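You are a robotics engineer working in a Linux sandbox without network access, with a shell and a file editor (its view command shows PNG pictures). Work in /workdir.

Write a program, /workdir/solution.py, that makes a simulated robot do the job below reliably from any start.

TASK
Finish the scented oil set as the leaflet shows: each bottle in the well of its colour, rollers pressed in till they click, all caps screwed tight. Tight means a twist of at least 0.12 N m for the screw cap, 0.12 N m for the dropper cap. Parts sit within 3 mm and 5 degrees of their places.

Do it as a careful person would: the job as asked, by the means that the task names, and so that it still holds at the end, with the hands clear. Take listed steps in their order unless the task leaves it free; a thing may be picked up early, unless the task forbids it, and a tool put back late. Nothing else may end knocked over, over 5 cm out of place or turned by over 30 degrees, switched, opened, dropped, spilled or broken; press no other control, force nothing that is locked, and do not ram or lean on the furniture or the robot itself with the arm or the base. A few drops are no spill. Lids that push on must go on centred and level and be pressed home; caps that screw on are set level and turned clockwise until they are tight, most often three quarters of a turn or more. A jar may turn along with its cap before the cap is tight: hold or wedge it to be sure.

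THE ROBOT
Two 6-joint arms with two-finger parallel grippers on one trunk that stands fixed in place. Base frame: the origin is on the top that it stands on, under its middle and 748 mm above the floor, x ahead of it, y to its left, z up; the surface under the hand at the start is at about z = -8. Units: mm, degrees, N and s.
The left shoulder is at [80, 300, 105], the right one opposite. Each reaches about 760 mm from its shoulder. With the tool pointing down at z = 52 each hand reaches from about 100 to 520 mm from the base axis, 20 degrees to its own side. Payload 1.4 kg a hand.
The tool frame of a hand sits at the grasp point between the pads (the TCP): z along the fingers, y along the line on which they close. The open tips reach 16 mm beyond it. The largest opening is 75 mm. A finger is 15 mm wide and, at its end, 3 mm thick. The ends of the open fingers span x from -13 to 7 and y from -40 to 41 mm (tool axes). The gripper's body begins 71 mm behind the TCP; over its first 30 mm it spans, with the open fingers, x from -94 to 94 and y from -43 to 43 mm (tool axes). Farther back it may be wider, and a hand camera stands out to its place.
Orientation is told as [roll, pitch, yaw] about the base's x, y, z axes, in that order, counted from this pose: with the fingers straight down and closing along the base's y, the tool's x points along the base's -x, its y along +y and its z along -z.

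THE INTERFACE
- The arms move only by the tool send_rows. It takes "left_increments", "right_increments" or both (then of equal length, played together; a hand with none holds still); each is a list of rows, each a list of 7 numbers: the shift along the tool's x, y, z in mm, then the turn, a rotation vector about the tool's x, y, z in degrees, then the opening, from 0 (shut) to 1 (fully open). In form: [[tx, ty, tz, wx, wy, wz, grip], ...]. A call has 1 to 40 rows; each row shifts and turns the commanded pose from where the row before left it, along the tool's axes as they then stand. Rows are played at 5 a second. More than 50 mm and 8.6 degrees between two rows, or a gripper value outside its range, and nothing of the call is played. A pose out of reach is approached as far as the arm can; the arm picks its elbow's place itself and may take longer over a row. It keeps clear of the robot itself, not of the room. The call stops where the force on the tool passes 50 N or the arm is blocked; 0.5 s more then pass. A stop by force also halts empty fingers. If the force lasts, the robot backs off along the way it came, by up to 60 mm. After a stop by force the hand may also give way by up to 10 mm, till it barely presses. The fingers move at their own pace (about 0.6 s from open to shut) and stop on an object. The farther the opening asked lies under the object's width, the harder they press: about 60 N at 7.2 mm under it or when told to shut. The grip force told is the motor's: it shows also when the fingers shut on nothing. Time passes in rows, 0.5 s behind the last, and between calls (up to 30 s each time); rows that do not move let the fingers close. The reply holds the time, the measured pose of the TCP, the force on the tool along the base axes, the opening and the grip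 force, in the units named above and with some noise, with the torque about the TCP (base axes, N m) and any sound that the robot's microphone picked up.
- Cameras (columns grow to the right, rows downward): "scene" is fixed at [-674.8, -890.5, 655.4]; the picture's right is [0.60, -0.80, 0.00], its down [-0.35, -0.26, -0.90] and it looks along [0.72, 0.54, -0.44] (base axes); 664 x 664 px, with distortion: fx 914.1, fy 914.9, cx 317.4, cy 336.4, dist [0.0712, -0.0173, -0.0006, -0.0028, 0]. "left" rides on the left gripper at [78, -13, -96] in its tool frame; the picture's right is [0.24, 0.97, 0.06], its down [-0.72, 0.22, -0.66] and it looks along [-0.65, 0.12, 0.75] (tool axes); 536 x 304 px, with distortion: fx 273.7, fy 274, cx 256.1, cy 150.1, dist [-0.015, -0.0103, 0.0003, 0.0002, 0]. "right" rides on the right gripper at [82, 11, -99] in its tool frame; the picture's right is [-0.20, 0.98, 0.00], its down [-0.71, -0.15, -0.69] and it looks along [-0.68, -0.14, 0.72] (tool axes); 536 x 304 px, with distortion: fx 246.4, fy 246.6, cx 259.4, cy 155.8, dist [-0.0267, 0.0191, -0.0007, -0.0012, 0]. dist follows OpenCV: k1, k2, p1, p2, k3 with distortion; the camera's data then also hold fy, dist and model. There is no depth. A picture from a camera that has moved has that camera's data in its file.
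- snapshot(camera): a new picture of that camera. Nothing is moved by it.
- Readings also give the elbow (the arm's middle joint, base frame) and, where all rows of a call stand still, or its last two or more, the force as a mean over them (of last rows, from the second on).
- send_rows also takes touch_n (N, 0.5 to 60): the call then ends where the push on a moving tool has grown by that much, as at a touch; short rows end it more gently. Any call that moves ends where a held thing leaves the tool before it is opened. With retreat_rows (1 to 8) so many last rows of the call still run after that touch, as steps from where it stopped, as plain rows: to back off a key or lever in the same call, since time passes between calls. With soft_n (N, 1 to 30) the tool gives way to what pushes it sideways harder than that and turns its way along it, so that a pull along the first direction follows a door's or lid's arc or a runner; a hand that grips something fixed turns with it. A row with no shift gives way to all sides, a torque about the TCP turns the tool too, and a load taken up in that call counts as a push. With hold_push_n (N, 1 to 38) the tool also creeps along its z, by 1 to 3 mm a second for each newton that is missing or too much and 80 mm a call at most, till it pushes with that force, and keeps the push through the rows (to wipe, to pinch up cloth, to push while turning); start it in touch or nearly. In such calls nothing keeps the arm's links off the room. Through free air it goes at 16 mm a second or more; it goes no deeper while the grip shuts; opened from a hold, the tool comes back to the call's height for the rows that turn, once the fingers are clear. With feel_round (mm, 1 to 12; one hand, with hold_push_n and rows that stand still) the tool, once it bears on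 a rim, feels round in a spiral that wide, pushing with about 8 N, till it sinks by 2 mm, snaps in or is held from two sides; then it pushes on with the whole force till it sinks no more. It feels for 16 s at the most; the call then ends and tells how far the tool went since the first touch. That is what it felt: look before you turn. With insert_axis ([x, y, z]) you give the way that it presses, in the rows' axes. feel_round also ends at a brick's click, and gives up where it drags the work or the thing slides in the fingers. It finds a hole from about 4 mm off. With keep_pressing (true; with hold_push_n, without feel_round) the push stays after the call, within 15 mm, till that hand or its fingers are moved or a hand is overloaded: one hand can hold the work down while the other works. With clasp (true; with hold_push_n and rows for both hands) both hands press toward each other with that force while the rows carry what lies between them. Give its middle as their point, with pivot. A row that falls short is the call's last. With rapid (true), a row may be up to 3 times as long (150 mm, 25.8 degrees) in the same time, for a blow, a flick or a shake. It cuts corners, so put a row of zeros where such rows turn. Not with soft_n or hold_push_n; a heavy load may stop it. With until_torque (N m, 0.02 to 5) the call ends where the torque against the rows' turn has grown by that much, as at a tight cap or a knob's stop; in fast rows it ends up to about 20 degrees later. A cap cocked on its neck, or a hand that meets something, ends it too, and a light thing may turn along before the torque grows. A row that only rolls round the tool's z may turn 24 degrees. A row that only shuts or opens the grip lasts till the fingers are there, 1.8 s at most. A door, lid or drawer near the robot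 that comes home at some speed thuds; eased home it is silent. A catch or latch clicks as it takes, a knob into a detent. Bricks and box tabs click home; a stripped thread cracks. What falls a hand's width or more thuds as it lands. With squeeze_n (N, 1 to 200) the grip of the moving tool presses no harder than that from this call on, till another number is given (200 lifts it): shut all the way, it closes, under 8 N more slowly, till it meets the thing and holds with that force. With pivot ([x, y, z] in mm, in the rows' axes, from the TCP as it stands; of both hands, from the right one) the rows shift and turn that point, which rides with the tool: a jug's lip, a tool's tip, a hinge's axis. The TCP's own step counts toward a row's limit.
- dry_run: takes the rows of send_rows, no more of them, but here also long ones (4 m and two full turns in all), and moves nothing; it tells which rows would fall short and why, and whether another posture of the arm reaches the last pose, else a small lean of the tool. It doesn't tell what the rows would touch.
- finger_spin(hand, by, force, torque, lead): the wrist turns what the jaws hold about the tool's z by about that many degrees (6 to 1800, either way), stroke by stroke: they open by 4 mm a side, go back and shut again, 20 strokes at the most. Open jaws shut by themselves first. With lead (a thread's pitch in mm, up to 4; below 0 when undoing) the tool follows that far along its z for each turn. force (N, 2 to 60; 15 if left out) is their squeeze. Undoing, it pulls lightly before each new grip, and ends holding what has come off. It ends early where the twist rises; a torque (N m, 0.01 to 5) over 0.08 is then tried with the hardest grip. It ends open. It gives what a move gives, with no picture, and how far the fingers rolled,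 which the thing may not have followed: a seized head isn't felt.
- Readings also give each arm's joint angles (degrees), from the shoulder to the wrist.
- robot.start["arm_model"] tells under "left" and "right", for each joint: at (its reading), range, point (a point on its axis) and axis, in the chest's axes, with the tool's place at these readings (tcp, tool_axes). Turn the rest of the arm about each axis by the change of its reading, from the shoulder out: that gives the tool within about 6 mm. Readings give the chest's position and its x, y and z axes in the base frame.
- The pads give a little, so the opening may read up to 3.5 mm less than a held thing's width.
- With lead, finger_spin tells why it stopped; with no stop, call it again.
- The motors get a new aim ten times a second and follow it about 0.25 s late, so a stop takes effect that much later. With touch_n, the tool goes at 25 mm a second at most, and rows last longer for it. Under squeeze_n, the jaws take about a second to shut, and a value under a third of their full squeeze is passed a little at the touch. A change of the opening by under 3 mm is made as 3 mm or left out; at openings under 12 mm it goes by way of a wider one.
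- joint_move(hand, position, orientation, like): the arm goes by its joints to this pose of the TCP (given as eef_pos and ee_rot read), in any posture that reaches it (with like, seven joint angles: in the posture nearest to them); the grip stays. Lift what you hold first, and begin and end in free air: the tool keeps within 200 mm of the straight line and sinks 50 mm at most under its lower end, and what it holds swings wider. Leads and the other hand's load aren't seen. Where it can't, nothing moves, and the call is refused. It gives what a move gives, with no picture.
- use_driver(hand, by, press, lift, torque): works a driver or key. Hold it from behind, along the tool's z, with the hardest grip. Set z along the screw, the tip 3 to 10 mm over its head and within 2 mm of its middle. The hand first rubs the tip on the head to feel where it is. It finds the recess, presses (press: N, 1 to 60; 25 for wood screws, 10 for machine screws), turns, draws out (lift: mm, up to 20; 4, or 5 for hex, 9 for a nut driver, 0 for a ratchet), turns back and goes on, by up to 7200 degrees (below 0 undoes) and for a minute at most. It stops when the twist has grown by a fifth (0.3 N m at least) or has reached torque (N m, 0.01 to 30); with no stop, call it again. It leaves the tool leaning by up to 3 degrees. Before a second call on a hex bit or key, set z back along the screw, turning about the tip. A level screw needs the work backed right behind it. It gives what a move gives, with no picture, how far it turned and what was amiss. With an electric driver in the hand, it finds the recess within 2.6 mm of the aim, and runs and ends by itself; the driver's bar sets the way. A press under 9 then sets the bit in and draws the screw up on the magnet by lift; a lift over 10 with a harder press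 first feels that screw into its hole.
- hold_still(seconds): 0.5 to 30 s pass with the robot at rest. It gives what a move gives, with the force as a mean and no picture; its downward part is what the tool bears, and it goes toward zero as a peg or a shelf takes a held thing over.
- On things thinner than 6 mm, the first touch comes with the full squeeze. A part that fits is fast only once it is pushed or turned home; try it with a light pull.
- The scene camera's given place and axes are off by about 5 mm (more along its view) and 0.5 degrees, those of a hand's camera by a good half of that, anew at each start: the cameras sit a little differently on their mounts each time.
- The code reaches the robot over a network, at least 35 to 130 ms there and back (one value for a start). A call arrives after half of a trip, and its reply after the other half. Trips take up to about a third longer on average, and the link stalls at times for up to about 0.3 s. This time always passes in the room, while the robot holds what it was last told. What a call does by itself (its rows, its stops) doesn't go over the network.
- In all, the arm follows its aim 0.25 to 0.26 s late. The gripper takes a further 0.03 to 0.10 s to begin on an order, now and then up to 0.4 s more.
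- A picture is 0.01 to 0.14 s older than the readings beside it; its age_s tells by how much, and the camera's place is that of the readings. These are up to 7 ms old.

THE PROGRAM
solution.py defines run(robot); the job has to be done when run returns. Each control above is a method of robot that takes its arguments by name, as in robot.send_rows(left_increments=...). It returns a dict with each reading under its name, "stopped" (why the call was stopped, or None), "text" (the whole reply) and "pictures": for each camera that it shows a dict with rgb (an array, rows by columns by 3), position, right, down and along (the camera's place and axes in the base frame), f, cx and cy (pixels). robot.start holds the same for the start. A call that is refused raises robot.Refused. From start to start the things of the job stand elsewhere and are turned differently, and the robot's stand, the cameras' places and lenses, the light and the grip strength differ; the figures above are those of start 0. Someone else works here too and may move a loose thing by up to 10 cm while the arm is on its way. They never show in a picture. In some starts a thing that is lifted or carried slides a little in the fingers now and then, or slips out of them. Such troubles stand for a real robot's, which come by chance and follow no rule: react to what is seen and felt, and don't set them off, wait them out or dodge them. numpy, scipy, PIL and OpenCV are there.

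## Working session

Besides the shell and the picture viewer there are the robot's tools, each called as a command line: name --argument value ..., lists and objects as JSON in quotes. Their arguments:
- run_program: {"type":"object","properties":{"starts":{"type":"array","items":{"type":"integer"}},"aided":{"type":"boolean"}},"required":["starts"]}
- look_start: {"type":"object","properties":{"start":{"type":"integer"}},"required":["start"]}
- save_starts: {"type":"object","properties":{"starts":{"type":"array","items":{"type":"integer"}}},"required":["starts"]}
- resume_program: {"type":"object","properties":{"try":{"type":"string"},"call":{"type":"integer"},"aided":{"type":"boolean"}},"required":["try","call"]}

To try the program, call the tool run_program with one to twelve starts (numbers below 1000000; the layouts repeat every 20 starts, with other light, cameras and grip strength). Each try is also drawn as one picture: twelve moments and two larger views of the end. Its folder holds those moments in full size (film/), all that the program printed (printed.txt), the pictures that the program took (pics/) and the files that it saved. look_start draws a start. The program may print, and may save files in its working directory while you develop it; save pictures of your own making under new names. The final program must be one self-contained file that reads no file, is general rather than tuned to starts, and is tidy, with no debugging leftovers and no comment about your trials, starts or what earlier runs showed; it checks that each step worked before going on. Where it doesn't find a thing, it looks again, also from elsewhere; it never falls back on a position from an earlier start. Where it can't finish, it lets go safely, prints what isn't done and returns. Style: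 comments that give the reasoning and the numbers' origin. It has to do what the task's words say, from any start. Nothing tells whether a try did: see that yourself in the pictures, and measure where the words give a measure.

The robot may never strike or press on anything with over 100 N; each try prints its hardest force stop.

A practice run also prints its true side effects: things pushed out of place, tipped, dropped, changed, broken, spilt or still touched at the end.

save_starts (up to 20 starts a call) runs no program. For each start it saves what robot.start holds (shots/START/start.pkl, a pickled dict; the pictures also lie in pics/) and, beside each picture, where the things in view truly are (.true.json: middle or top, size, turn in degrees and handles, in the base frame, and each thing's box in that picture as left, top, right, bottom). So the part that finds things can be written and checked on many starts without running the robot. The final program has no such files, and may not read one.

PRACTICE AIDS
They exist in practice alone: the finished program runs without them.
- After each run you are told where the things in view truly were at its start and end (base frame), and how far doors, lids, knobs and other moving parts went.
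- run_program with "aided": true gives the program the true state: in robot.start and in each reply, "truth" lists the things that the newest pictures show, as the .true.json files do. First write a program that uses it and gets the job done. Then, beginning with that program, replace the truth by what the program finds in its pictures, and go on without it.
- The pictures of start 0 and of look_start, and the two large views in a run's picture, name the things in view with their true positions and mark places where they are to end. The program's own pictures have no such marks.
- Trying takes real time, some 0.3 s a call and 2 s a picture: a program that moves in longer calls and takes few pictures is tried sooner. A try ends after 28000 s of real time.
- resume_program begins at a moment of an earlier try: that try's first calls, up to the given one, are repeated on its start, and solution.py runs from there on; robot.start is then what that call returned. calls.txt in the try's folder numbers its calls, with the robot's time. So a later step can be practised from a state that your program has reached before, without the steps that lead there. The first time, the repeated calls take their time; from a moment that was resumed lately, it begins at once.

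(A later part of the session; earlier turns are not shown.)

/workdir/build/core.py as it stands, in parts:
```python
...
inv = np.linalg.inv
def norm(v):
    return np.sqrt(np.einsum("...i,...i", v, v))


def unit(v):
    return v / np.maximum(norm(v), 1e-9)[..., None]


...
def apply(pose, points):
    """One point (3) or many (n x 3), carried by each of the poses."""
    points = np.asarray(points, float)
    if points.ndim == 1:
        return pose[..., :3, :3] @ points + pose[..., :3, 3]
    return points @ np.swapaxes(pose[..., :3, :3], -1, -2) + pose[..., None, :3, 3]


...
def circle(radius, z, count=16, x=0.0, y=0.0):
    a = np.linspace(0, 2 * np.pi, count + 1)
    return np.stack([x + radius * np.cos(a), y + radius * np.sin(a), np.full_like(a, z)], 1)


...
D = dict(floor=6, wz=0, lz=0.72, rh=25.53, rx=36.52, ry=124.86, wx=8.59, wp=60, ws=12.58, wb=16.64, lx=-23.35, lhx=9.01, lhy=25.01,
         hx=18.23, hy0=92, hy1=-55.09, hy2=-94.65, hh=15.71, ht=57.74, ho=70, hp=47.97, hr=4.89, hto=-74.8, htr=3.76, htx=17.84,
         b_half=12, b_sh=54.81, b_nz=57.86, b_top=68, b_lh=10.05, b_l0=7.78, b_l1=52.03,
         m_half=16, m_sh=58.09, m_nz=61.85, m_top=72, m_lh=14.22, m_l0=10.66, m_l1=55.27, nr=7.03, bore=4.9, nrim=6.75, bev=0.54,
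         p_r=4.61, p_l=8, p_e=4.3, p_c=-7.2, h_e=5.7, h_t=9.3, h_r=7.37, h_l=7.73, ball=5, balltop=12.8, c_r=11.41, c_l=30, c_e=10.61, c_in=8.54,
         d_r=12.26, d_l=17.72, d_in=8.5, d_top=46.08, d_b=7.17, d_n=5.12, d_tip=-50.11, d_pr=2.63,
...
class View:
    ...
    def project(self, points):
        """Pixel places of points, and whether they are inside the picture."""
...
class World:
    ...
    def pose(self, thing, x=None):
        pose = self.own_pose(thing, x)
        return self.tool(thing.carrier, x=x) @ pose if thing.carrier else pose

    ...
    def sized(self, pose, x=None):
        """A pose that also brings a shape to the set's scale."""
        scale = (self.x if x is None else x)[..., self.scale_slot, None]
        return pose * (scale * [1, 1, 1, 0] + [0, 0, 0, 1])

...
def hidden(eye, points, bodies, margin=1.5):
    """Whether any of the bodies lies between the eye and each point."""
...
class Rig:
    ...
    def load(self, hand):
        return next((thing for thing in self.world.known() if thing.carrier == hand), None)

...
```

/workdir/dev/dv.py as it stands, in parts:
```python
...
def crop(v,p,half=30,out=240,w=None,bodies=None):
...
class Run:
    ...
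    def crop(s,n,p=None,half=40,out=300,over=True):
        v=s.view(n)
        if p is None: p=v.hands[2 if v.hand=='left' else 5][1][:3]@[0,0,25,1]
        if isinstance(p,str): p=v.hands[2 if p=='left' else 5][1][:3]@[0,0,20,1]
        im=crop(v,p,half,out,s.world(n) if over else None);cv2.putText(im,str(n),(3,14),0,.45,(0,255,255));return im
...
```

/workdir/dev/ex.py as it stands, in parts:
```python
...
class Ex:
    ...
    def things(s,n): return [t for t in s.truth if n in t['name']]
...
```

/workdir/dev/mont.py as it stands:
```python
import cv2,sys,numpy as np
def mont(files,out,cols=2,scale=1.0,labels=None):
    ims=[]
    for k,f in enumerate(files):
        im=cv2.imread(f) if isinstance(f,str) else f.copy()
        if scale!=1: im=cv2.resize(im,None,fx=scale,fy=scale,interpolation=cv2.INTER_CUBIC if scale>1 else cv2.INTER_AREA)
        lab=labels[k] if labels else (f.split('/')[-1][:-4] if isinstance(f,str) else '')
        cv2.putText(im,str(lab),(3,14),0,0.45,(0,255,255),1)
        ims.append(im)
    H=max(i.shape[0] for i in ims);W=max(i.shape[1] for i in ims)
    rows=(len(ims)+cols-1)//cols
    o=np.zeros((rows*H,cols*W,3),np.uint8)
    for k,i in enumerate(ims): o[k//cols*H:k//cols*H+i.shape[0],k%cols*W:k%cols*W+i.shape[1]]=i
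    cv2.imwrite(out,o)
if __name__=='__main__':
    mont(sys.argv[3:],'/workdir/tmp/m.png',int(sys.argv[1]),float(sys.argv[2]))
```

```bash
cd /workdir && cat src/f_rig.py; cat tmp/s_full.py; sed -n 95,211p src/b_arm.py
```

```text
# ----------------------------------------------------------------------------------------
# Moving the arms among the things. For this an arm is a cloud of balls (x, y, z, radius).
# ----------------------------------------------------------------------------------------
def row_of_balls(a, b, radius, pitch):
    count = int(norm(np.subtract(b, a)) / pitch) + 2
    return np.linspace([*a, radius], [*b, radius], count)


# A finger with its pad at y = 0, in rows: z, half its thickness, and where its slanted edge is.
FINGER_BALLS = np.vstack([row_of_balls((7.3 - half, half, z), (edge + half, half, z), half, 3 + 1.5 * half)
                          for z, half, edge in ((14, 1.5, -3.5), (9.5, 1.8, -7.5), (4, 2.2, -12.5),
                                                (-3, 2.7, -19), (-11, 3.3, -26), (-20, 5, -35),
                                                (-30, 7, -46), (-41, 10, -62), (-55, 12, -95))])
PALM_BALLS = np.vstack([np.stack(grid([-80, -60, -40, -20, 2], [-42, -21, 0, 21, 42], [-72], [17]), 1),
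                        row_of_balls((-44, 0, -105), (-44, 0, -185), 39, 30), [(-76, 0, -98, 25)]])
LINK_BALLS = [np.array([(10, 0, 0, 65)]), row_of_balls((0, 0, 50), (0, 0, UPPER_ARM), 52, 45),
              row_of_balls((20, 0, 55), (*FOREARM[:1], 0, FOREARM[1]), 46, 45),
              np.array([(0, 0, 0, 54), (45, 0, -25, 44), (55, 0, -WRIST_DROP, 49)])]
JOINT_SETS = np.array(list(itertools.product((0, 1), repeat=6)))
SCATTER = 0.1  # degrees by which a joint that moves misses its mark
SOFT = {"soft_n": 30}  # near things the tool gives way; it also keeps to its rows better so
ROOM = 18  # mm to keep from things on the way, as the arm cuts corners


def mirrored(hand, q):
    """A posture of the right arm, for either arm."""
    return np.array(q, float) if hand == "right" else np.multiply(q, [-1, 1, 1, 1, -1, -1]) + [0, 0, 0, 0, 180.0, 0]


def carried(pose, balls):
    centres = apply(pose, balls[:, :3])
    return np.concatenate([centres, np.broadcast_to(balls[:, 3:], centres.shape[:-1] + (1,))], -1)


def thinned(balls):
    """All the big balls and a third of the others."""
    radii = balls.reshape(-1, *balls.shape[-2:])[0, :, 3]
    return balls[..., (radii > 20) | (np.arange(len(radii)) % 3 == 0), :]


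def gap_to_bodies(balls, bodies, most=40.0):
    """For each cloud of balls, its least distance from the bodies, up to a limit."""
    gaps = np.full(balls.shape[:-1], float(most))
    centres, radii = balls[..., :3], balls[..., 3]
    low, high = (centres - radii[..., None]).min((0, 1)), (centres + radii[..., None]).max((0, 1))
    for shape, pose in bodies:
        corners = apply(pose, shape.bounds.corners)
        if np.any(corners.min(0) > high + most) or np.any(corners.max(0) < low - most):
            continue
        outside = np.maximum(corners.min(0) - centres, centres - corners.max(0)).max(-1)
        near = outside - radii < gaps
        own = apply(inv(pose), centres[near])
        gap = np.min([solid.gap(own) for solid in shape.solids], 0) * norm(pose[:3, 0])
        gaps[near] = np.minimum(gaps[near], gap - radii[near])
    return gaps.min(-1)


def room_at(points, bodies, most=40.0):
    return gap_to_bodies(np.insert(points, 3, 0, axis=-1).reshape(-1, 1, 4), bodies, most).reshape(points.shape[:-1])


def gap_between(balls, others):
    a, b = balls[..., :3], np.swapaxes(others[..., :3], -1, -2)
    apart = np.sqrt(np.sum(a * a, -1, keepdims=True) + np.sum(b * b, -2, keepdims=True) - 2 * a @ b)
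    return (apart - balls[..., None, 3] - others[..., None, :, 3]).min((-1, -2))


class Rig:
    """Both arms with their cameras, and what is known of the room."""

    def __init__(self, robot):
        self.robot, self.world = robot, World(robot.start)
        self.arms = {hand: Arm(robot, hand, self.world.set_posture) for hand in SIDE}
        self.random = np.random.default_rng(0)
        self.setbacks = 0  # with the present part
        self.vain = collections.defaultdict(list)  # where each kind of thing was looked for in vain
        self.trails = {hand: [] for hand in SIDE}  # the postures by which each arm came

    def look(self, hand):
        view = View(hand, self.robot.snapshot(camera=hand)["pictures"][hand], dict(self.world.postures))
        self.world.enter(view)
        return view

    def catch_up(self):
        """Return to the present after going over older pictures."""
        for arm in self.arms.values():
            arm.report()

    def whim(self, count=None):
        """Something to add to merits, so that what has failed isn't tried in just the same way."""
        return 0.6 * min(self.setbacks, 5) * (self.random.random(count) - 0.5)

    def heard(self, sound):
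        return any(sound in arm.sounds for arm in self.arms.values())

    def forget_sounds(self):
        for arm in self.arms.values():
            arm.sounds = ""

    def load(self, hand):
        return next((thing for thing in self.world.known() if thing.carrier == hand), None)

    def hand_balls(self, hand, width):
        """The gripper and its camera, in the tool's axes."""
        camera = apply(self.world.mount(hand), -13 * Z)
        finger = FINGER_BALLS + [0, width / 2, 0, 0]
        return np.vstack([finger, finger * [1, -1, 1, 1], PALM_BALLS, [(*camera, 28)],
                          row_of_balls((0, 0, -125), camera, 13, 25)])

    def arm_balls(self, hand, q, width, load=None, as_read=False):
        """The balls of the arm's near links, of its forearm, and of all beyond that."""
        frames, held = (links if as_read else self.world.frames)(hand, q), [self.hand_balls(hand, width)]
        for solid in load.shape.solids if load else []:
            ends = apply(self.world.sized(self.world.own_pose(load)), np.outer(np.sort(solid.corners[:, 2])[[0, -1]], Z))
            held.append(row_of_balls(*ends, norm(solid.corners[:, :2]).max(), 8))
        clouds = [carried(frame, balls) for frame, balls in zip(frames[:4] + frames[5:], LINK_BALLS + [np.vstack(held)])]
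        return np.concatenate(clouds[:2], -2), clouds[2], np.concatenate(clouds[3:], -2)

    def gap_to_robot(self, hand, q, width, load, as_read):
        """How far an arm stays from itself, the other arm and the stands. The robot judges that
        by the readings, with margins that dry runs show to be up to 25 mm wider than the balls."""
        other = self.arms[OTHER[hand]]
        near, forearm, far = map(thinned, self.arm_balls(hand, q, width, load, as_read))
        theirs = thinned(np.vstack(self.arm_balls(other.hand, other.q, other.width, self.load(other.hand), as_read)))
        gaps = [gap_between(far, near) + 10,
                gap_between(np.concatenate([near, forearm, far], -2), theirs) - (28 if as_read else 10)]
        if as_read:  # it takes an arm's foot plate for a sausage, give or take 5 mm
            from_plate = far[..., :3] - [60, 0, 20]
            from_plate[..., 1] = np.maximum(np.abs(np.abs(far[..., 1]) - 300) - 75, 0)
            gaps += [0.7 * (norm(from_plate) - 47 - far[..., 3]).min(-1), 0.7 * gap_to_bodies(far, ROBOT_BASE[:1], 60)]
        return np.min(gaps, 0)

    def clearance(self, hand, q, width=None, without=(), load=None, table=0.0):
        """For each posture, how far the arm stays from the table, the things and the robot."""
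        if len(q) > 100:  # in batches, for memory's sake
            return np.concatenate([self.clearance(hand, half, width, without, load, table) for half in np.array_split(q, 2)])
        width = self.arms[hand].width if width is None else width
        outer = np.concatenate(self.arm_balls(hand, q, width, load)[1:], -2)
        loads = [thing for thing in self.world.known() if thing.carrier]
        # Ahead, whatever ends the free table may be a jar, and those are up to 160 mm tall.
        unexplored = np.max([on_map(self.world.table, outer[..., :3]) + 20, outer[..., 2] - 160, 200 - outer[..., 0]], 0)
        return np.min([gap_to_bodies(outer, self.world.bodies([*without, *loads])),
                       (np.minimum(outer[..., 2] - table, unexplored) - outer[..., 3]).min(-1),
                       2 * norm(q[:, None] - self.arms[hand].barred).min(1) - 20,
                       *(self.gap_to_robot(hand, q, width, load, as_read) for as_read in (False, True))], 0)

    def route(self, hand, goal, room=ROOM):
        """The shortest free way to a posture: straight, or by higher or earlier postures."""
        ends = np.array([self.arms[hand].q, goal])
        end_gaps = self.clearance(hand, ends, load=self.load(hand))

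        def is_free(q):
            # Where an end of the way is close to something, the way may be so near that end.
            needed = (end_gaps - 3 + 0.5 * norm(q[:, None] - ends)).min(1)
            return self.clearance(hand, q, load=self.load(hand)) >= np.minimum(room, needed)

        @functools.cache
        def leg_is_free(a, b):
            return is_free(np.linspace(stops[a], stops[b], int(lengths[a, b] / 2.5))).all()

        between = np.linspace(*ends, 5)
        raised = joints_for(hand, shift(z=[30, 70, 130])[:, None] @ links(hand, between)[-1]).reshape(-1, 6)
        high = [(swing, *fold, *wrist, q[5]) for q in between[::2] for swing in (q[0], q[0] / 3)
                for fold in ((-15, 105), (5, 85)) for wrist in (q[3:5], (60, 90))]
        stops = np.clip(np.vstack([raised[np.isfinite(raised).all(1)], high, *self.trails[hand][-8:]]), JOINT_LOW, JOINT_HIGH)
        stops = np.vstack([ends, stops[is_free(stops)]])
        lengths = norm(stops[:, None] - stops) + 10
        while True:
            before, way = dijkstra(lengths, indices=0, return_predecessors=True)[1], [1]
            if before[1] < 0 and room == ROOM:
                return self.route(hand, goal, ROOM / 2.5)
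            if before[1] < 0:
                raise NoWay(f"no free way for the {hand} arm")
            while way[0]:
                way.insert(0, before[way[0]])
            blocked = next((leg for leg in zip(way, way[1:]) if not leg_is_free(*leg)), None)
            if not blocked:
                return list(stops[way[1:]])
            lengths[blocked] = np.inf

    def go(self, hand, q):
        arm = self.arms[hand]
        if not arm.aim_known:
            with contextlib.suppress(self.robot.Refused):
                arm.jump(np.clip(arm.q, JOINT_LOW, JOINT_HIGH))
        way = self.route(hand, q)
        self.trails[hand] += way
        arm.follow(way + [q], pace=0.55 if self.load(hand) else 1.0)  # what slips isn't flung far
        arm.free_droop = arm.droop

    def park(self, hand):
        q = mirrored(hand, [-40, -25, 110, 70, 90, 0])
        if norm(q - self.arms[hand].q) > 5:
            self.go(hand, q)
            with contextlib.suppress(self.robot.Refused):
                self.arms[hand].jump(q)

    def park_both(self):
        with contextlib.suppress(NoWay):  # the right arm may be in its way
            self.park("left")
        self.park("right")
        self.park("left")

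    def leaned(self, hand, tool):
        """The posture for a tool pose. Where the wrist can't bend that far, the tool leans outward."""
        q = self.world.joints(hand, tool)
        for _ in range(6):
            over = np.nan_to_num(np.maximum(q[..., 3] - JOINT_HIGH[3] + 0.5, 0))
            hinge = shift(*np.moveaxis(tool[..., :3, 3], -1, 0)) @ turn("z", q[..., 0])
            tool = hinge @ turn("y", -0.55 * over) @ inv(hinge) @ tool
            q = self.world.joints(hand, tool)
        return q

    def nearest_posture(self, hand, tool):
        q = self.leaned(hand, tool)
        if np.min(joint_room(q)) < -3:
            raise NoWay(f"out of the {hand} arm's reach")
        return q

    def slide(self, hand, tool, step=8.0, **options):
        """Take the tool straight to a pose, by so many millimetres or degrees a row."""
        start = self.world.tool(hand)
        way = as_six(inv(start) @ tool)
        shares = np.linspace(0, 1, int(norm(way) / step) + 2)[1:]
        path = self.nearest_posture(hand, start @ nudge(np.outer(shares, way)))
        self.arms[hand].follow(list(path), **SOFT, **options)

    def lift(self, hand, height):
        """Go straight up, as far as the arm can."""
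        path = self.leaned(hand, shift(z=np.arange(6, height + 7, 7)) @ self.world.tool(hand))
        if path := list(itertools.takewhile(lambda q: joint_room(q) > -3, path)):
            self.arms[hand].follow(path, **SOFT)

    def miss(self, hand, tool, point):
        """How far a point of the tool is from where this pose has it, and the turn that is left."""
        now = self.world.tool(hand)
        return np.append(apply(tool, point) - apply(now, point), as_six(tool @ inv(now))[3:])

    def steer(self, hand, tool, tolerance, point, **options):
        """One step to a pose. Each joint that moves adds scatter, so only those worth it are
        moved. The tolerance is for x, y and z of a point of the tool, and the turns about these."""
        arm, error = self.arms[hand], self.miss(hand, tool, point) / tolerance
        effect = np.hstack([levers(hand, arm.q, point) * RAD, joint_axes(links(hand, arm.q))[1]]) / tolerance
        effects = effect.T * JOINT_SETS[1:, None]
        steps = np.linalg.pinv(effects, 1e-3) @ error
        left = norm((effects @ steps[..., None])[..., 0] - error) ** 2 + SCATTER ** 2 * np.sum(effects ** 2, (1, 2))
        left += 1e3 * (joint_room(arm.q + steps) < min(0.5, joint_room(arm.q) - 0.01))
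        arm.follow([arm.q + steps[left.argmin()]], **SOFT, **options)

    def settle(self, hand, tool, tolerance, point, tries=8):
        """Steer till the tool is within the tolerance. Returns whether it was so at once."""
        for steps in range(tries):
            if norm(self.miss(hand, tool, point) / tolerance) < 1:
                break
            self.steer(hand, tool, tolerance, point)
        log("  settle", steps, self.miss(hand, tool, point))  # DEV
        return steps == 0

    def viewpoints(self, hand, target, distances, slants):
        """Postures that show a point 10 degrees beyond the fingertips, and the camera's places.
        `slants` are angles of the sight from the vertical."""
        tips = apply(inv(self.world.mount(hand)), D["fz"] * Z)
        around, slant, roll, distance = grid(np.arange(0, 360, 20), slants, np.arange(0, 360, 30), distances)
        cameras = (shift(*target) @ turn("z", around) @ turn("x", 180 + slant) @ turn("z", roll)
                   @ shift(z=-distance) @ turn("x", heading(tips[::-1]) - 10))
        q = self.world.joints(hand, cameras @ inv(self.world.mount(hand)))
        good = joint_room(q) > 3
        return q[good], cameras[good, :3, 3]

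    def go_to_best(self, hand, q, merits, headroom=0.0):
        """Go to the best of the postures that is free. Returns whether there was one."""
        ranked = q[np.argsort(-merits)[:np.isfinite(merits).sum()]]
        for first in range(0, min(len(ranked), 900), 30):
            batch = ranked[first:first + 30]
            for posture in batch[self.clearance(hand, batch, load=self.load(hand), table=headroom) > ROOM][:1]:
                with contextlib.suppress(NoWay):
                    self.go(hand, posture)
                    return True
        return False


import sys;sys.path[:0]=['/workdir/build','/workdir/dev']
from go import *
CK=None
UNTIL=None
def run(robot):
    t=time.time();core.print=lambda *a:core.log('PRINT',*a)
    if CK: r,job=begin(robot,'/workdir/runs/'+CK)
    else: r=begin(robot);job=Job(r)
    job.troubles=(Setback,);ck,lg,S=core.checkpoint,core.log,[]
    def checkpoint(o,l):
        ck(o,l)
        if r.n>2300 or len(S)>6 or sum('was found' in s or 'no grip' in s for s in S) or UNTIL and UNTIL in l: raise End('cut')
    def log(*a):
        lg(*a)
        if a[0]=='SETBACK': S.append(str(a[1]))
    core.checkpoint,core.log=checkpoint,log
    try: job.work()
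    except (Setback,End) as e: print(e)
    ck(job,'END');print({k:v for k,v in job.todo.items() if v},round(time.time()-t))
    """What a hand held has left it."""


class Arm:
    """Drives one arm by its joint angles, as the motors read them.

    Each joint sticks until its aim is some tenths of a degree away, which makes several
    millimetres at the fingers. So the aim is kept ahead of each joint: by its friction in
    the direction in which it is to go, and by a droop. Both are learnt from the readings.
    """

    def __init__(self, robot, hand, listener):
        self.robot, self.hand, self.listener = robot, hand, listener
        self.take_reading(robot.start)
        self.aim, self.aim_known = self.q.copy(), False
        self.opening = self.width
        self.way = np.zeros(6)  # +1 or -1: how each joint moved last
        self.droop = self.free_droop = np.zeros(6)  # as it is now, and as it was last in free air
        self.friction = FRICTION.copy()
        self.lead_cov = np.diag([0.3 ** 2] * 6 + [0.04 ** 2] * 6)
        self.sounds, self.at_work = "", False  # at work: with its fingers round a thing
        self.barred = [np.full(6, 999.0)]  # postures at which the robot has stopped the arm short of its body
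        self.report()

    def report(self):
        self.listener(self.hand, Posture(self.q, self.way, self.width))

    def take_reading(self, reply):
        self.reply = reply
        self.q = joints_for(self.hand, read_tool(reply, self.hand))
        self.width = reply[f"{self.hand}_grip_width"]
        self.force = np.array(reply[f"{self.hand}_force"])
        self.moment = np.array(reply[f"{self.hand}_moment"])

    def note(self, reply):
        before = self.q
        self.take_reading(reply)
        self.way = np.where(np.abs(self.q - before) > 0.12, np.sign(self.q - before), self.way)
        self.report()
        self.sounds += str(reply.get("heard", ""))

    def jump(self, q):
        """Set the aim outright, in free air. Rows only add to it, each call with some error."""
        tool = links(self.hand, q)[-1] @ DOWN
        angles = Rotation.from_matrix(tool[:3, :3]).as_euler("xyz", degrees=True)
        self.note(self.robot.joint_move(
            hand=self.hand, position=tool[:3, 3].tolist(), orientation=angles.tolist(),
            like=self.reply[f"{self.hand}_joint angles"]))
        self.aim, self.aim_known, self.droop = np.array(q, float), True, np.zeros(6)
        self.lead_cov[:6, :6] += 0.3 ** 2 * np.eye(6)

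    def lose_aim(self):
        """The robot has moved the aim by itself. The droop makes up for that till the next jump."""
        self.aim, self.aim_known = self.q + self.droop, False
        self.lead_cov[:6, :6] += 0.5 ** 2 * np.eye(6)

    def send(self, aims, pace=1.0, **options):
        """Play aims for the joints as rows, cut up to stay under 50 mm and 8.6 degrees."""
        path = [self.aim]
        for aim in np.clip(aims, JOINT_LOW - [0, 20, 4, 0, 4, 0], JOINT_HIGH):
            begin = path[-1]
            tools = links(self.hand, np.linspace(begin, aim, 9))[-1]
            steps = as_six(inv(tools[:-1]) @ tools[1:])
            count = int(8 / pace * max(norm(steps[:, :3]).max() / 42, norm(steps[:, 3:]).max() / 7.8)) + 1
            path += list(np.linspace(begin, aim, count + 1)[1:])
        tools = links(self.hand, np.array(path))[-1]
        rows = [[*step, min(self.opening / 75, 1.0)]
                for step in as_six(inv(tools[:-1]) @ tools[1:]).tolist()]
        for first in range(0, len(rows), 40):
            chunk = rows[first:first + 40]
            self.note(self.robot.send_rows(**{f"{self.hand}_increments": chunk}, **options))
            self.aim = path[first + len(chunk)]
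            reason = self.reply["stopped"] or next((key for key in self.reply if "out of reach" in key), None)
            if reason:
                log("STOP", [l for l in self.reply["text"].splitlines() if "reach" in l or "stop" in l])  # DEV
                self.lose_aim()
                self.barred += [self.q] * ("robot's body" in self.reply["text"])
                raise (Slipped if "left the tool" in reason else Setback)(f"the {self.hand} arm was stopped: {reason}")

    def lead_for(self, force, point, q=None):
        """The lead that makes a point of the tool press with a force."""
        return levers(self.hand, self.q if q is None else q, point) @ force / 1000 / STIFFNESS

    def follow(self, path, push=0.0, contact=np.zeros(6), **options):
        """Go through a list of joint angles. The aim of a joint that is to stay goes to the
        middle of its dead band. `push` is a further lead, to press on something. `contact` is
        the lag that a touch may cause, which isn't learnt as droop; with None, nothing is."""
        start, last, way, aims = self.q, self.q, np.zeros(6), []
        for q in path:
            going = np.abs(q - last) > 0.015
            way = np.where(going, np.sign(q - last), way)
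            last = np.where(going, q, last)
            aims.append(q + self.droop + way * self.friction)
        self.send(np.add(aims, push), **options)
        gone = self.q - start
        self.lead_cov[:6, :6] += (0.035 ** 2 + 0.2 ** 2 * min(np.abs(gone).max() / 20, 2)) * np.eye(6)
        if norm(self.force) > 1.7 * FREE_FORCE:
            self.droop = self.free_droop
            raise Setback(f"the {self.hand} hand has met something")
        if contact is not None and norm(self.force) < FREE_FORCE:
            way = np.where((way == 0) & (np.abs(gone) > 0.2), np.sign(gone), way)
            self.learn_leads(way, 0.1 ** 2 * np.eye(6) + np.outer(contact, contact) + np.diag(100 * (way == 0)))

    def learn_leads(self, way, noise):
        """A Kalman filter's update, from how far the joints have stayed behind their aims."""
        slopes = np.hstack([np.eye(6), np.diag(way)])
        gain = self.lead_cov @ slopes.T @ inv(slopes @ self.lead_cov @ slopes.T + noise)
        change = gain @ (self.aim - self.q - self.droop - way * self.friction)
        self.droop = np.clip(self.droop + change[:6], -6, 6)
        self.friction = np.clip(self.friction + change[6:], 0.3 * FRICTION, 1.5 * FRICTION)
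        self.lead_cov -= gain @ slopes @ self.lead_cov

    def grip(self, opening, **options):
        self.opening = float(opening)
        self.send([self.aim], **options)
```

```bash
cd /workdir && cat tmp/w1.py; echo ------; cat tmp/w2.py; echo -----; cat dev/dv.py | head -80; cat dev/ed.py
```

```text
import sys;sys.path[:0]=['/workdir/dev']
from plansim import *
for s in range(20):
    c=load(s);w=c['w'];V=c['views']+c['close'];P=w.sized(w.pose(w.things[0]));o=[]
    for k,half in zip((1.5,.5,-.5,-1.5),(D['ws'],)*3+(D['wb'],)):
        m=np.array([D['wx'],k*D['wp'],D['rh']]);pts=apply(P,m+np.stack(grid(*[np.arange(2.5-half,half-2.4,1)]*2,[0]),1));p=apply(P,m);ring=apply(P,m+circle(1.42*half+2,0))
        vs=sorted([v for v in V if v.project(ring)[1].all() and not hidden(v.eye,ring,v.hands).any()],key=lambda v:-unit(v.eye-p)[2])[:6]
        r=[np.percentile((pixels_at(v.image,v.project(pts)[0])/np.median(pixels_at(v.image,v.project(ring)[0]),0)).max(1),90) for v in vs]
        o.append(f'{np.median(r):.2f}/{max(r):.2f}')
    print(s,*o,end=' | ')
------
import sys;sys.path[:0]=['/workdir/dev']
from plansim import *
for s,k in eval(sys.argv[1]):
    c=load(s);job=mk(s);w=job.world;V=c['views']+c['close'];t0=time.time()
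    G=guesses_off_table(w,k,V)
    print(s,k,[(round(g.score,2),ground_of(k,g.pose).astype(int).tolist(),int(angle_between(g.pose[:3,2],Z))) for g in G[:4]],len(G),int(time.time()-t0))
-----
import os
os.environ.setdefault('OPENBLAS_NUM_THREADS','1')
import sys;sys.path[:0]=['/workdir/build','/workdir/dev']
import core,pickle,json,time,glob
from core import *
from mont import mont
np.set_printoptions(precision=2,suppress=True,linewidth=200)
class DimWorld(World):
    """World whose state also holds model dimensions."""
    def setup(s,keys,mean,cov):
        s.keys=keys;s.ds=s.reserve(np.array(mean),np.ones(len(keys)));s.cov[np.ix_(s.ds,s.ds)]=cov
        s.alt=alt(tuple(keys));s.d0=np.array([core.D[k] for k in keys],float)
    def edge_rows(s,view,shape,pose,others,change,reach,found_at):
        J,off,clear=super().edge_rows(view,shape,pose,others,change,reach,found_at)
        kind=[k for k,v in SHAPES.items() if v is shape]
        if len(off) and kind:
            shown,moves,_,_=s.last;eye=apply(inv(pose),view.pose[:3,3]);e0=shape.edges(eye)[0];R=(inv(view.pose)@pose)[:3,:3]
            for i,sh in zip(s.ds,s.alt):
                e1=sh[kind[0]].edges(eye)[0]
                if e1.shape==e0.shape: J[:,i]=np.sum(((e1-e0)[shown,:3]/1e-4)@R.T*moves,1)
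            off=off-J[:,s.ds]@(s.x[s.ds]-s.d0)
        return J,off,clear
_alt={}
def alt(keys):
    k=(keys,tuple(core.D.values()))
    if k not in _alt: _alt[k]=[all_shapes({**core.D,n:core.D[n]+1e-4}) for n in keys]
    return _alt[k]
def setD(d):
    core.D.update(d);SHAPES.update(all_shapes(core.D))
def overlay(w,view,bodies=None,s=2,crop=None):
    im=cv2.resize(view.rgb[:,:,::-1],None,fx=s,fy=s,interpolation=cv2.INTER_CUBIC)
    allb=w.bodies()+view.hands
    for b in (bodies or allb):
        e,sh=visible_edges(view,b[0],b[1],[o for o in allb if not(o[0] is b[0] and np.allclose(o[1],b[1]))])
        for u in view.project(apply(b[1],e[sh,:3]))[0]:
            cv2.circle(im,tuple(np.round((u+0.5)*s-0.5).astype(int).tolist()),0,(0,0,255) if s<3 else (0,255,0),1)
    if crop is not None:
        u=(view.project(np.array(crop[0],float))[0]+0.5)*s;im=cv2.getRectSubPix(im,(crop[1],crop[1]),(round(u[0])+.5,round(u[1])+.5))
    return im
def postures(r,cmd=None):
    o={}
    for h in SIDE:
        q=joints_for(h,read_tool(r,h));o[h]=Posture(q,np.zeros(6) if cmd is None else np.sign(joints_for(h,cmd[h])-q),r[h+'_grip_width'])
    return o
from rec import *
import traceback
def replay(d,fn,stop=10**9):
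    """Runs fn(robot) on a record; returns its result (or None) and the locals of all frames at the exception."""
    r=Replay(d,stop)
    try: return fn(r),{},r
    except BaseException as e:
        tb=e.__traceback__;L={}
        while tb: L[tb.tb_frame.f_code.co_name]=tb.tb_frame.f_locals;tb=tb.tb_next
        if not isinstance(e,(End,Setback)): traceback.print_exc(-3)
        print('replay ended at',r.n,repr(e));return None,L,r
def parts(rig,hand,q,width=None,without=(),load=None):
    other=rig.arms[OTHER[hand]];q=np.atleast_2d(q)
    near,fore,far=rig.arm_balls(hand,q,rig.arms[hand].width if width is None else width,load);outer=np.concatenate([fore,far],-2)
    theirs=np.vstack(rig.arm_balls(other.hand,other.q,other.width))
    return dict(bodies=gap_to_bodies(outer,rig.world.bodies([*without,load])),table=(outer[...,2]-outer[...,3]).min(-1),own=gap_between(far,near),other=gap_between(np.concatenate([near,outer],-2),theirs))
KIND={'lavender oil bottle':'lavender','rose oil bottle':'rose','mint oil bottle':'mint','marigold oil bottle':'marigold','screw cap':'cap','roller insert':'roller','dropper cap':'dropper'}
def all_truth(R):
    T={}
    for tr in [R[0].get('truth') or []]+[r[2].get('truth') or [] for r in R[1:] if r[0]=='snapshot']:
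        for t in tr: T[(t['name'],*t['centre'])]=dict(t,kind=KIND.get(t['name'],t['name']))
    return list(T.values())
def load(s): return pickle.load(open(f'/workdir/cache/{s}.pkl','rb'))
def mosaic(w,views,h=0):
    acc=0
    for v in views:
        im,ins=from_above(v,v.image,h);ins&=~hidden(v.eye,MAP.reshape(-1,3)+h*Z,v.hands,4).reshape(ins.shape)
        wt=ins/(norm(MAP-v.pose[:3,3]*[1,1,0])/100+.5)**10;acc=acc+np.dstack([im*wt[...,None],wt])
    return np.clip(190*acc[...,2::-1]/(acc[...,3:]+1e-40),0,255).astype(np.uint8)[::-1,::-1].copy()
def mp(p): return (int(MAP.shape[1]-1-(p[1]-MAP[0,0,1])/CELL+.5),int(MAP.shape[0]-1-(p[0]-MAP[0,0,0])/CELL+.5))
def crop(v,p,half=30,out=240,w=None,bodies=None):
    u=v.project(np.array(p,float))[0];s=out/(2*half*v.focal[0]/apply(inv(v.pose),p)[2])
    M=np.array([[-s,0,out/2+s*u[0]],[0,-s,out/2+s*u[1]]]);im=cv2.warpAffine(v.rgb[:,:,::-1],M,(out,out),flags=cv2.INTER_CUBIC)
    if w is not None:
        allb=w.bodies()+v.hands
        for b in (allb if bodies is None else bodies):
def sub(f,a,b,n=1):
    p='/workdir/src/'+f if '/' not in f else f;s=open(p).read()
    assert s.count(a)>=1,('missing',a)
    assert n==0 or s.count(a)==n,('count',s.count(a),a)
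    open(p,'w').write(s.replace(a,b))
def between(f,a,b,new):
    p='/workdir/src/'+f if '/' not in f else f;s=open(p).read();i=s.index(a);j=s.index(b,i+len(a)) if b else len(s)
    open(p,'w').write(s[:i]+new+s[j:])
def setdims(d):
    import re
    p='/workdir/src/c_shapes.py';s=open(p).read()
    for k,v in d.items(): s,n=re.subn(r'(?<![\w"])%s=-?[\d.]+(?=[,)])'%k,'%s=%g'%(k,round(float(v),2)),s,count=1);assert n==1,k
    open(p,'w').write(s)
```

```bash
cd /workdir && sed -n 80,130p dev/dv.py; cat dev/plansim.py; cat dev/sm dev/sb dev/tr | head -60
```

```text
        for b in (allb if bodies is None else bodies):
            if len(b[0].creases)+len(b[0].flanks)==0: continue
            e,sh=visible_edges(v,b[0],b[1],[o for o in allb if not(o[0] is b[0] and norm(o[1][:3,3]-b[1][:3,3])<12)])
            for q in v.project(apply(b[1],e[sh,:3]))[0]: cv2.circle(im,np.round(M@[*q,1]).astype(int).tolist(),0,(0,255,0),1)
    return im
def _shape(k): return SHAPES[k]
def _red(s):
    k=[k for k,v in SHAPES.items() if v is s]
    return (_shape,(k[0],)) if k else (object.__new__,(Shape,),s.__dict__)
Shape.__reduce__=_red
class Run:
    """Views of a run as last entered, by call number."""
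    def __init__(s,d):
        s.d=d if '/' in d else '/workdir/runs/'+d;s.R=records(s.d);s.V={}
        with open(s.d+'/views.pkl','rb') as f:
            while True:
                try: n,v,t=pickle.load(f);s.V[n]=(v,t)
                except (EOFError,pickle.UnpicklingError): break
        s.log=[l.rstrip() for l in open(s.d+'/log.txt')]
    def view(s,n):
        v=View.__new__(View);v.__dict__.update(s.V[n][0]);v.rgb=rgb(s,n);v.things=s.V[n][1];return v
    def world(s,n):
        class W:
            def bodies(_): return [(SHAPES[k],p) for k,p,c in s.V[n][1]]
        return W()
    def crop(s,n,p=None,half=40,out=300,over=True):
        v=s.view(n)
        if p is None: p=v.hands[2 if v.hand=='left' else 5][1][:3]@[0,0,25,1]
        if isinstance(p,str): p=v.hands[2 if p=='left' else 5][1][:3]@[0,0,20,1]
        im=crop(v,p,half,out,s.world(n) if over else None);cv2.putText(im,str(n),(3,14),0,.45,(0,255,255));return im
    def full(s,n,sc=1):
        im=cv2.resize(rgb(s,n)[::-1,::-1,::-1],None,fx=sc,fy=sc,interpolation=cv2.INTER_AREA);cv2.putText(im,str(n),(3,14),0,.45,(0,255,255));return im
    def ck(s,n=None):
        n=max(k for f in glob.glob(s.d+'/ck*.pkl') if (k:=int(os.path.basename(f)[2:-4]))<=(n or 1e9));return pickle.load(open(f'{s.d}/ck{n}.pkl','rb'))
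def stream(p):
    out=[]
    with open(p,'rb') as f:
        while True:
            try: out.append(pickle.load(f))
            except (EOFError,pickle.UnpicklingError): return out
def aims(R,hand,cmd=None):
    """(n, aims of all rows, q after, reply, request) for each call that moves the hand."""
    out=[]
    for n,r in enumerate(R):
        if not n or isinstance(r[2],str): continue
        if r[0]=='joint_move' and r[1]['hand']==hand: cmd=read_tool({hand+'_eef_pos':r[1]['position'],hand+'_ee_rot':r[1]['orientation']},hand)
        if hand+'_increments' in r[1]:
            A=[]
            for row in r[1][hand+'_increments']: cmd=cmd@nudge(row[:6]);A.append(joints_for(hand,cmd))
            out.append((n,np.array(A),joints_for(hand,read_tool(r[2],hand)),r[2],r[1]))
    return out
import sys;sys.path[:0]=['/workdir/build','/workdir/dev']
from dv import *
import core
class Fake:
    Refused=KeyError
    def __init__(s,st): s.start=st
def prepare(s):
    c=load(s);w=c['w'];V=c['views']+c['close'];w.fixtures=list(ROBOT_BASE);rack=w.things[0];rack.shape=SHAPES['rack'];rack.last_seen=None;rack.spread=ON_TABLE
    find_holder(w,V);wells=read_labels(w,rack,V);done=[]
    for t in sorted(c['truth'],key=lambda t:t['kind']=='roller'):
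        k=t['kind']
        if k not in PARTS or any(k==a and norm(np.subtract(b,t['centre']))<8 for a,b in done) or sum(a==k for a,b in done)>=PARTS[k]: continue
        done.append((k,t['centre']));p=np.array(t['centre'])*[1,1,0]-[4,0,0];P=shift(*p)@w.sized(np.eye(4))@resting_poses(k,10)
        if room_at(p+8*Z,[(rack.shape,w.sized(w.pose(rack)))])<5 and t['foot_top_z'][0]>min(x['foot_top_z'][0] for x in c['truth'])+3: print(s,'raised',k);continue
        f=best_pose(best_views(V,p+14*Z,w.bodies(),4),k,P,w.bodies(),10,1.4,False);w.put(w.add(k),rigid(f.pose),ON_TABLE)
    st={k:v for k,v in c['start'].items()};pickle.dump((st,w,wells),open(f'/workdir/cache/p{s}.pkl','wb'))
def mk(s):
    st,w,wells=load(f'p{s}');job=Job(Fake(st));job.world=job.rig.world=w;w.fixtures[:3]=ROBOT_BASE
    for h,a in job.rig.arms.items(): a.q=mirrored(h,[-40,-25,110,70,90,0]);a.width=25;a.listener=w.set_posture;a.report()
    job.rack,job.wells=w.things[0],wells;job.loose=[t for t in w.things if t.kind in PARTS];job.bottles={t.kind:t for t in job.loose}
    return job
def sim(s):
    job=mk(s);w=job.world;o=[];t0=time.time()
    for step,cols in job.todo.items():
        for _ in range(16):
            if not cols: break
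            seats={c:job.seat(step,c) for c in cols};opt=[(t,c) for t in job.loose for c in cols if t.kind in(step,c) and (step=='bottle')==(t.kind in COLOURS)]
            if not opt: o.append('none '+step);break
            try: p=plan_carry(job.rig,opt,seats,job.loose)
            except NoWay:
                o.append(f'!!{step}{w.middle(opt[0][0])[:2].round()}');p=Carry(99,0,0,*opt[0],None)
            if p.merit<7 or not p.colour: o.append(f'{p.thing.kind[:3]}{w.middle(p.thing)[:2].round()}>{(p.colour or "spare")[:3]} m{p.merit:.0f}({p.take.merit:.0f},{p.give.merit:.0f})')
            w.put(p.thing,seat_pose(w,seats[p.colour]) if p.colour else p.spare,ON_TABLE)
            if p.colour: cols.remove(p.colour);job.loose.remove(p.thing)
    print(s,*o,f'{time.time()-t0:.0f}s',flush=True)
if __name__=='__main__':
    for s in eval(sys.argv[2]): globals()[sys.argv[1]](s)
#!/usr/bin/env python3
"""sm RUN [from to]: one-line story of a run"""
import sys,re,glob
for d in sorted(glob.glob('/workdir/runs/'+sys.argv[1]+('' if 'start' in sys.argv[1] else '_*'))):
    a,b=(int(x) for x in (sys.argv[2:]+['0','99999'][len(sys.argv)-2:]));o=[];taps=0;last=None
    for l in open(d+'/log.txt'):
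        w=re.sub(r'[\[\]]',' ',l).split()
        if not w or not w[0].isdigit() or len(w)<2 or not a<=int(w[0])<=b: continue
        s=None
        if w[1]=='tap': taps+=1
        if w[1]=='plan': s=f"{w[2][:3]}>{w[17][:3] if len(w)==18 else 'spare'} {w[7][0]}{w[9]} m{float(w[6]):.0f}"
        if w[1]=='down' and taps: s=f'taps{taps}';taps=0
        if w[1]=='SETBACK': s='!'+' '.join(x for x in w[2:9] if x not in('the','arm','was','it','for'))+(f' taps{taps}' if taps else '');taps=0
        if w[1]=='measure': s=f'h{float(w[4]):.1f}'
        if s and s!=last: o.append(s if s[0] in 'ht' else w[0]+':'+s)
        last=s or last
    print(d.split('/')[-1],' '.join(o))
#!/usr/bin/env python3
"""sb RUN: only setbacks, taps, odd heights"""
import sys,subprocess,re
for l in subprocess.run(['/workdir/dev/sm',*sys.argv[1:]],capture_output=True,text=True).stdout.splitlines():
    n,*r=re.split(r' (?=\d+:)',l);print(n,*[x for x in r if '!' in x or re.search(r'taps\d\d|h[2-9]|h1\.[3-9]',x)])
#!/usr/bin/env python3
"""tr RUN kind [from]: where such things truly were seen, by call"""
import sys;sys.path[:0]=['/workdir/build','/workdir/dev']
from dv import *
R=records('/workdir/runs/'+sys.argv[1]);S={}
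for n,r in enumerate(R):
    if n and r[0]=='snapshot':
        for t in r[2].get('truth') or []:
            if sys.argv[2] in t['name']:
                k=next((k for k in S if norm(np.subtract(k,t['centre']))<4),tuple(t['centre']));S.setdefault(k,[]).append((n,t.get('tilt')))
print('; '.join(f"{v[0][0]}-{v[-1][0]}x{len(v)} {np.array(k).astype(int).tolist()} t{v[-1][1]}".replace(', ',',') for k,v in S.items() if v[-1][0]>=int((sys.argv+['0'])[3]))[:900])
```

```bash
cd /workdir && grep -n "def \|^class " src/d_world.py; sed -n '/^def hidden/,/^class World/p' src/d_world.py | head -150
```

```text
13:def ramp(value, zero, one):
17:def pixels_at(image, uv):
23:def kept_awhile(method):
28:class View:
31:    def __init__(self, hand, picture, postures):
41:    def eye(self):
45:    def image(self):
55:    def slopes(self):
59:    def busy(self):
63:    def edge_maps(self):
73:    def tints(self):
76:    def colour(self, name):
84:    def project(self, points):
96:    def rays(self, uv):
101:    def across(self, points, directions):
107:    def find_edges(self, uv, across, reach):
121:def edge_strength(slope_x, slope_y, cos, sin):
128:class Thing:
132:    def __init__(self, kind, slot):
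150:class World:
158:    def __init__(self, start):
174:    def reserve(self, values, spreads):
182:    def scale(self):
185:    def add(self, kind):
189:    def put(self, thing, pose, spread, carrier=None):
196:    def lose(self, thing):
201:    def pin(self, thing):
207:    def reconsidering(self):
217:    def known(self):
220:    def set_posture(self, hand, posture):
230:    def joint_errors(self, hand, q, way, x):
235:    def base(self, hand, x):
239:    def frames(self, hand, q=None, x=None):
245:    def tool(self, hand, x=None):
248:    def joints(self, hand, tool):
254:    def mount(self, hand, x=None):
257:    def camera(self, hand, x=None):
260:    def own_pose(self, thing, x=None):
263:    def pose(self, thing, x=None):
267:    def middle(self, thing):
270:    def sized(self, pose, x=None):
275:    def gripper(self, hand, x=None):
281:    def bodies(self, without=()):
285:    def enter(self, view):
292:    def doubt(self, view, thing):
300:    def fit(self, view, thing, found_at, limit=np.inf):
305:    def fit_fingers(self, view, hand=None):
320:    def fit_shapes(self, view, targets, reaches, limit):
351:    def edge_rows(self, view, shape, pose, others, change, reach, found_at):
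373:def hidden(eye, points, bodies, margin=1.5):
386:def in_sight(view, shape, pose, own, others, wanted=True):
396:def visible_edges(view, shape, pose, others, every=1):
404:def visible_spots(view, shape, pose, others, name):
417:def match(views, shape, poses, others, reach, step, axes=(X, Y), every=1):
def hidden(eye, points, bodies, margin=1.5):
    """Whether any of the bodies lies between the eye and each point."""
    rays, covered = unit(points - eye), np.zeros(len(points), bool)
    for shape, pose in bodies:
        centre = apply(pose, shape.bounds.centre) - eye
        passes = centre @ centre - np.maximum(rays @ centre, 0) ** 2
        near = ~covered & (passes < (1.15 * shape.bounds.radius + margin) ** 2)
        if near.any():
            back = inv(pose)
            covered[near] = shape.hides(apply(back, eye), apply(back, points[near]), margin)
    return covered


def in_sight(view, shape, pose, own, others, wanted=True):
    """Which of a shape's own points the picture shows, at one pose or at each of several."""
    eye, points = apply(inv(pose), view.eye), apply(pose, own)
    shown = wanted & view.project(points)[1]
    if shown.any():
        shown &= ~shape.hides(eye[..., None, :], own, -0.55)
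        shown[shown] = ~hidden(view.eye, points[shown], others)
    return shown


def visible_edges(view, shape, pose, others, every=1):
    eye = apply(inv(pose), view.eye)
    edges, exists = shape.edges(eye)
    edges, exists = edges[..., ::every, :], exists[..., ::every]
    broadside = np.abs(np.sum(unit(edges[..., :3] - eye[..., None, :]) * edges[..., 3:], -1)) < 0.95
    return edges, in_sight(view, shape, pose, edges[..., :3], others, exists & broadside)


def visible_spots(view, shape, pose, others, name):
    """A spot that is seen at a grazing angle blends with what is behind it. Sunk a little
    into the thing, such a spot is still inside after 3 mm toward the eye."""
    eye, sunk = apply(inv(pose), view.eye)[..., None, :], shape.spots[name] * [0.93, 0.93, 1]
    facing = ~shape.hides(eye, sunk + 3 * unit(eye - sunk), 0)
    return in_sight(view, shape, pose, shape.spots[name], others, facing)


Match = collections.namedtuple("Match", "score pose edges colour count")
# Scores for a thing where it is expected, for one that is sought, and for one that is plain to see.
SEEN, FOUND, PLAIN = 0.25, 0.3, 0.36


def match(views, shape, poses, others, reach, step, axes=(X, Y), every=1):
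    """Try each pose, shifted along two axes, against the edges and colours of the pictures."""
    steps = step * np.arange(-round(reach / step), round(reach / step) + 1)
    shifts = np.stack(grid(steps, steps)).astype(np.float32)
    names = ["edges", *shape.spots]
    sums = {name: np.zeros((len(poses), shifts.shape[1])) for name in names}
    counts = {name: np.zeros((len(poses), 1)) for name in names}
    for view, name in itertools.product(views, names):
        if name == "edges":
            edges, shown = visible_edges(view, shape, poses, others + view.hands, every)
            points = apply(poses, edges[..., :3])[shown]
            directions = (edges[..., 3:] @ np.swapaxes(poses[:, :3, :3], 1, 2))[shown]
            uv, across = view.across(points, directions)
            maps, layer = view.edge_maps, np.round(heading(across) / 22.5).astype(int) % 8
        else:
            shown = visible_spots(view, shape, poses, others + view.hands, name)
            points = apply(poses, shape.spots[name])[shown]
            uv = view.project(points)[0]
            maps, layer = view.colour(name), np.zeros(len(uv), int)
        moves = np.stack([view.project(points + axis)[0] - uv for axis in axes], -1)
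        u, v = (np.clip(moves[:, k].astype(np.float32) @ shifts + (uv[:, k, None] + 0.5).astype(np.float32),
                        0, view.size[k] - 1).astype(np.int32) for k in (0, 1))
        values = maps.ravel()[(layer[:, None] * view.size[1] + v) * view.size[0] + u]
        owner = np.arange(len(poses))[:, None] == np.nonzero(shown)[0]
        sums[name] += owner.astype(np.float32) @ values / 255
        counts[name] += shown.sum(1, keepdims=True)
    edges = sums["edges"] / (counts["edges"] + 8)  # a few points can fit by chance
    colour = np.ones_like(edges)
    for name in shape.spots:
        colour *= (sums[name] + 2.4) / (counts[name] + 3)  # what is unseen counts as 0.8
    score = edges * np.sqrt(colour)
    best = np.unravel_index(score.argmax(), score.shape)
    pose = shift(*(shifts[:, best[1]] @ np.array(axes))) @ poses[best[0]]
    return Match(score[best], pose, edges[best], colour[best], counts["edges"][best[0], 0])
```

```bash
cd /workdir && cat > tmp/w3.py <<'E'
import sys;sys.path[:0]=['/workdir/dev']
from plansim import *
ims=[]
for s in (6,12):
    c=load(s);w=c['w'];V=c['views']+c['close'];P=w.sized(w.pose(w.things[0]))
    for t in c['truth']:
        if t['kind']=='roller':
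            l=apply(inv(P),t['centre'])
            if abs(l[0])<36 and abs(l[1])<125:
                print(s,w.scale,l,{k:v for k,v in t.items() if k not in('name','kind')})
                k=round(l[1]/60-.5)+.5;p=apply(P,[D['wx'],k*60,16])
                vs=sorted([v for v in V if v.project(p+circle(20,0))[1].all() and not hidden(v.eye,p+circle(20,0),v.hands).any()],key=lambda v:-unit(v.eye-p)[2]**4/norm(v.eye-p))[:5]
                ims+=[crop(v,p,28,220) for v in vs];break
cv2.imwrite('tmp/a.png',np.vstack([np.hstack(ims[:5]),np.hstack(ims[5:10])]))
E
python3 tmp/w3.py
```

```text
6 1.0150390235300262 [-3.72 32.86  9.85] {'centre': [282.0, -108.0, 10.0], 'size': [15.0, 15.0, 21.0], 'yaw': 52.0, 'tilt': 0, 'foot_top_z': [-1.0, 20.0]}
12 1.0645895540994292 [ -2.08 -85.59   8.45] {'centre': [289.0, 197.0, 9.0], 'size': [16.0, 16.0, 22.0], 'yaw': 50.0, 'tilt': 90, 'foot_top_z': [-1.0, 19.0]}
```

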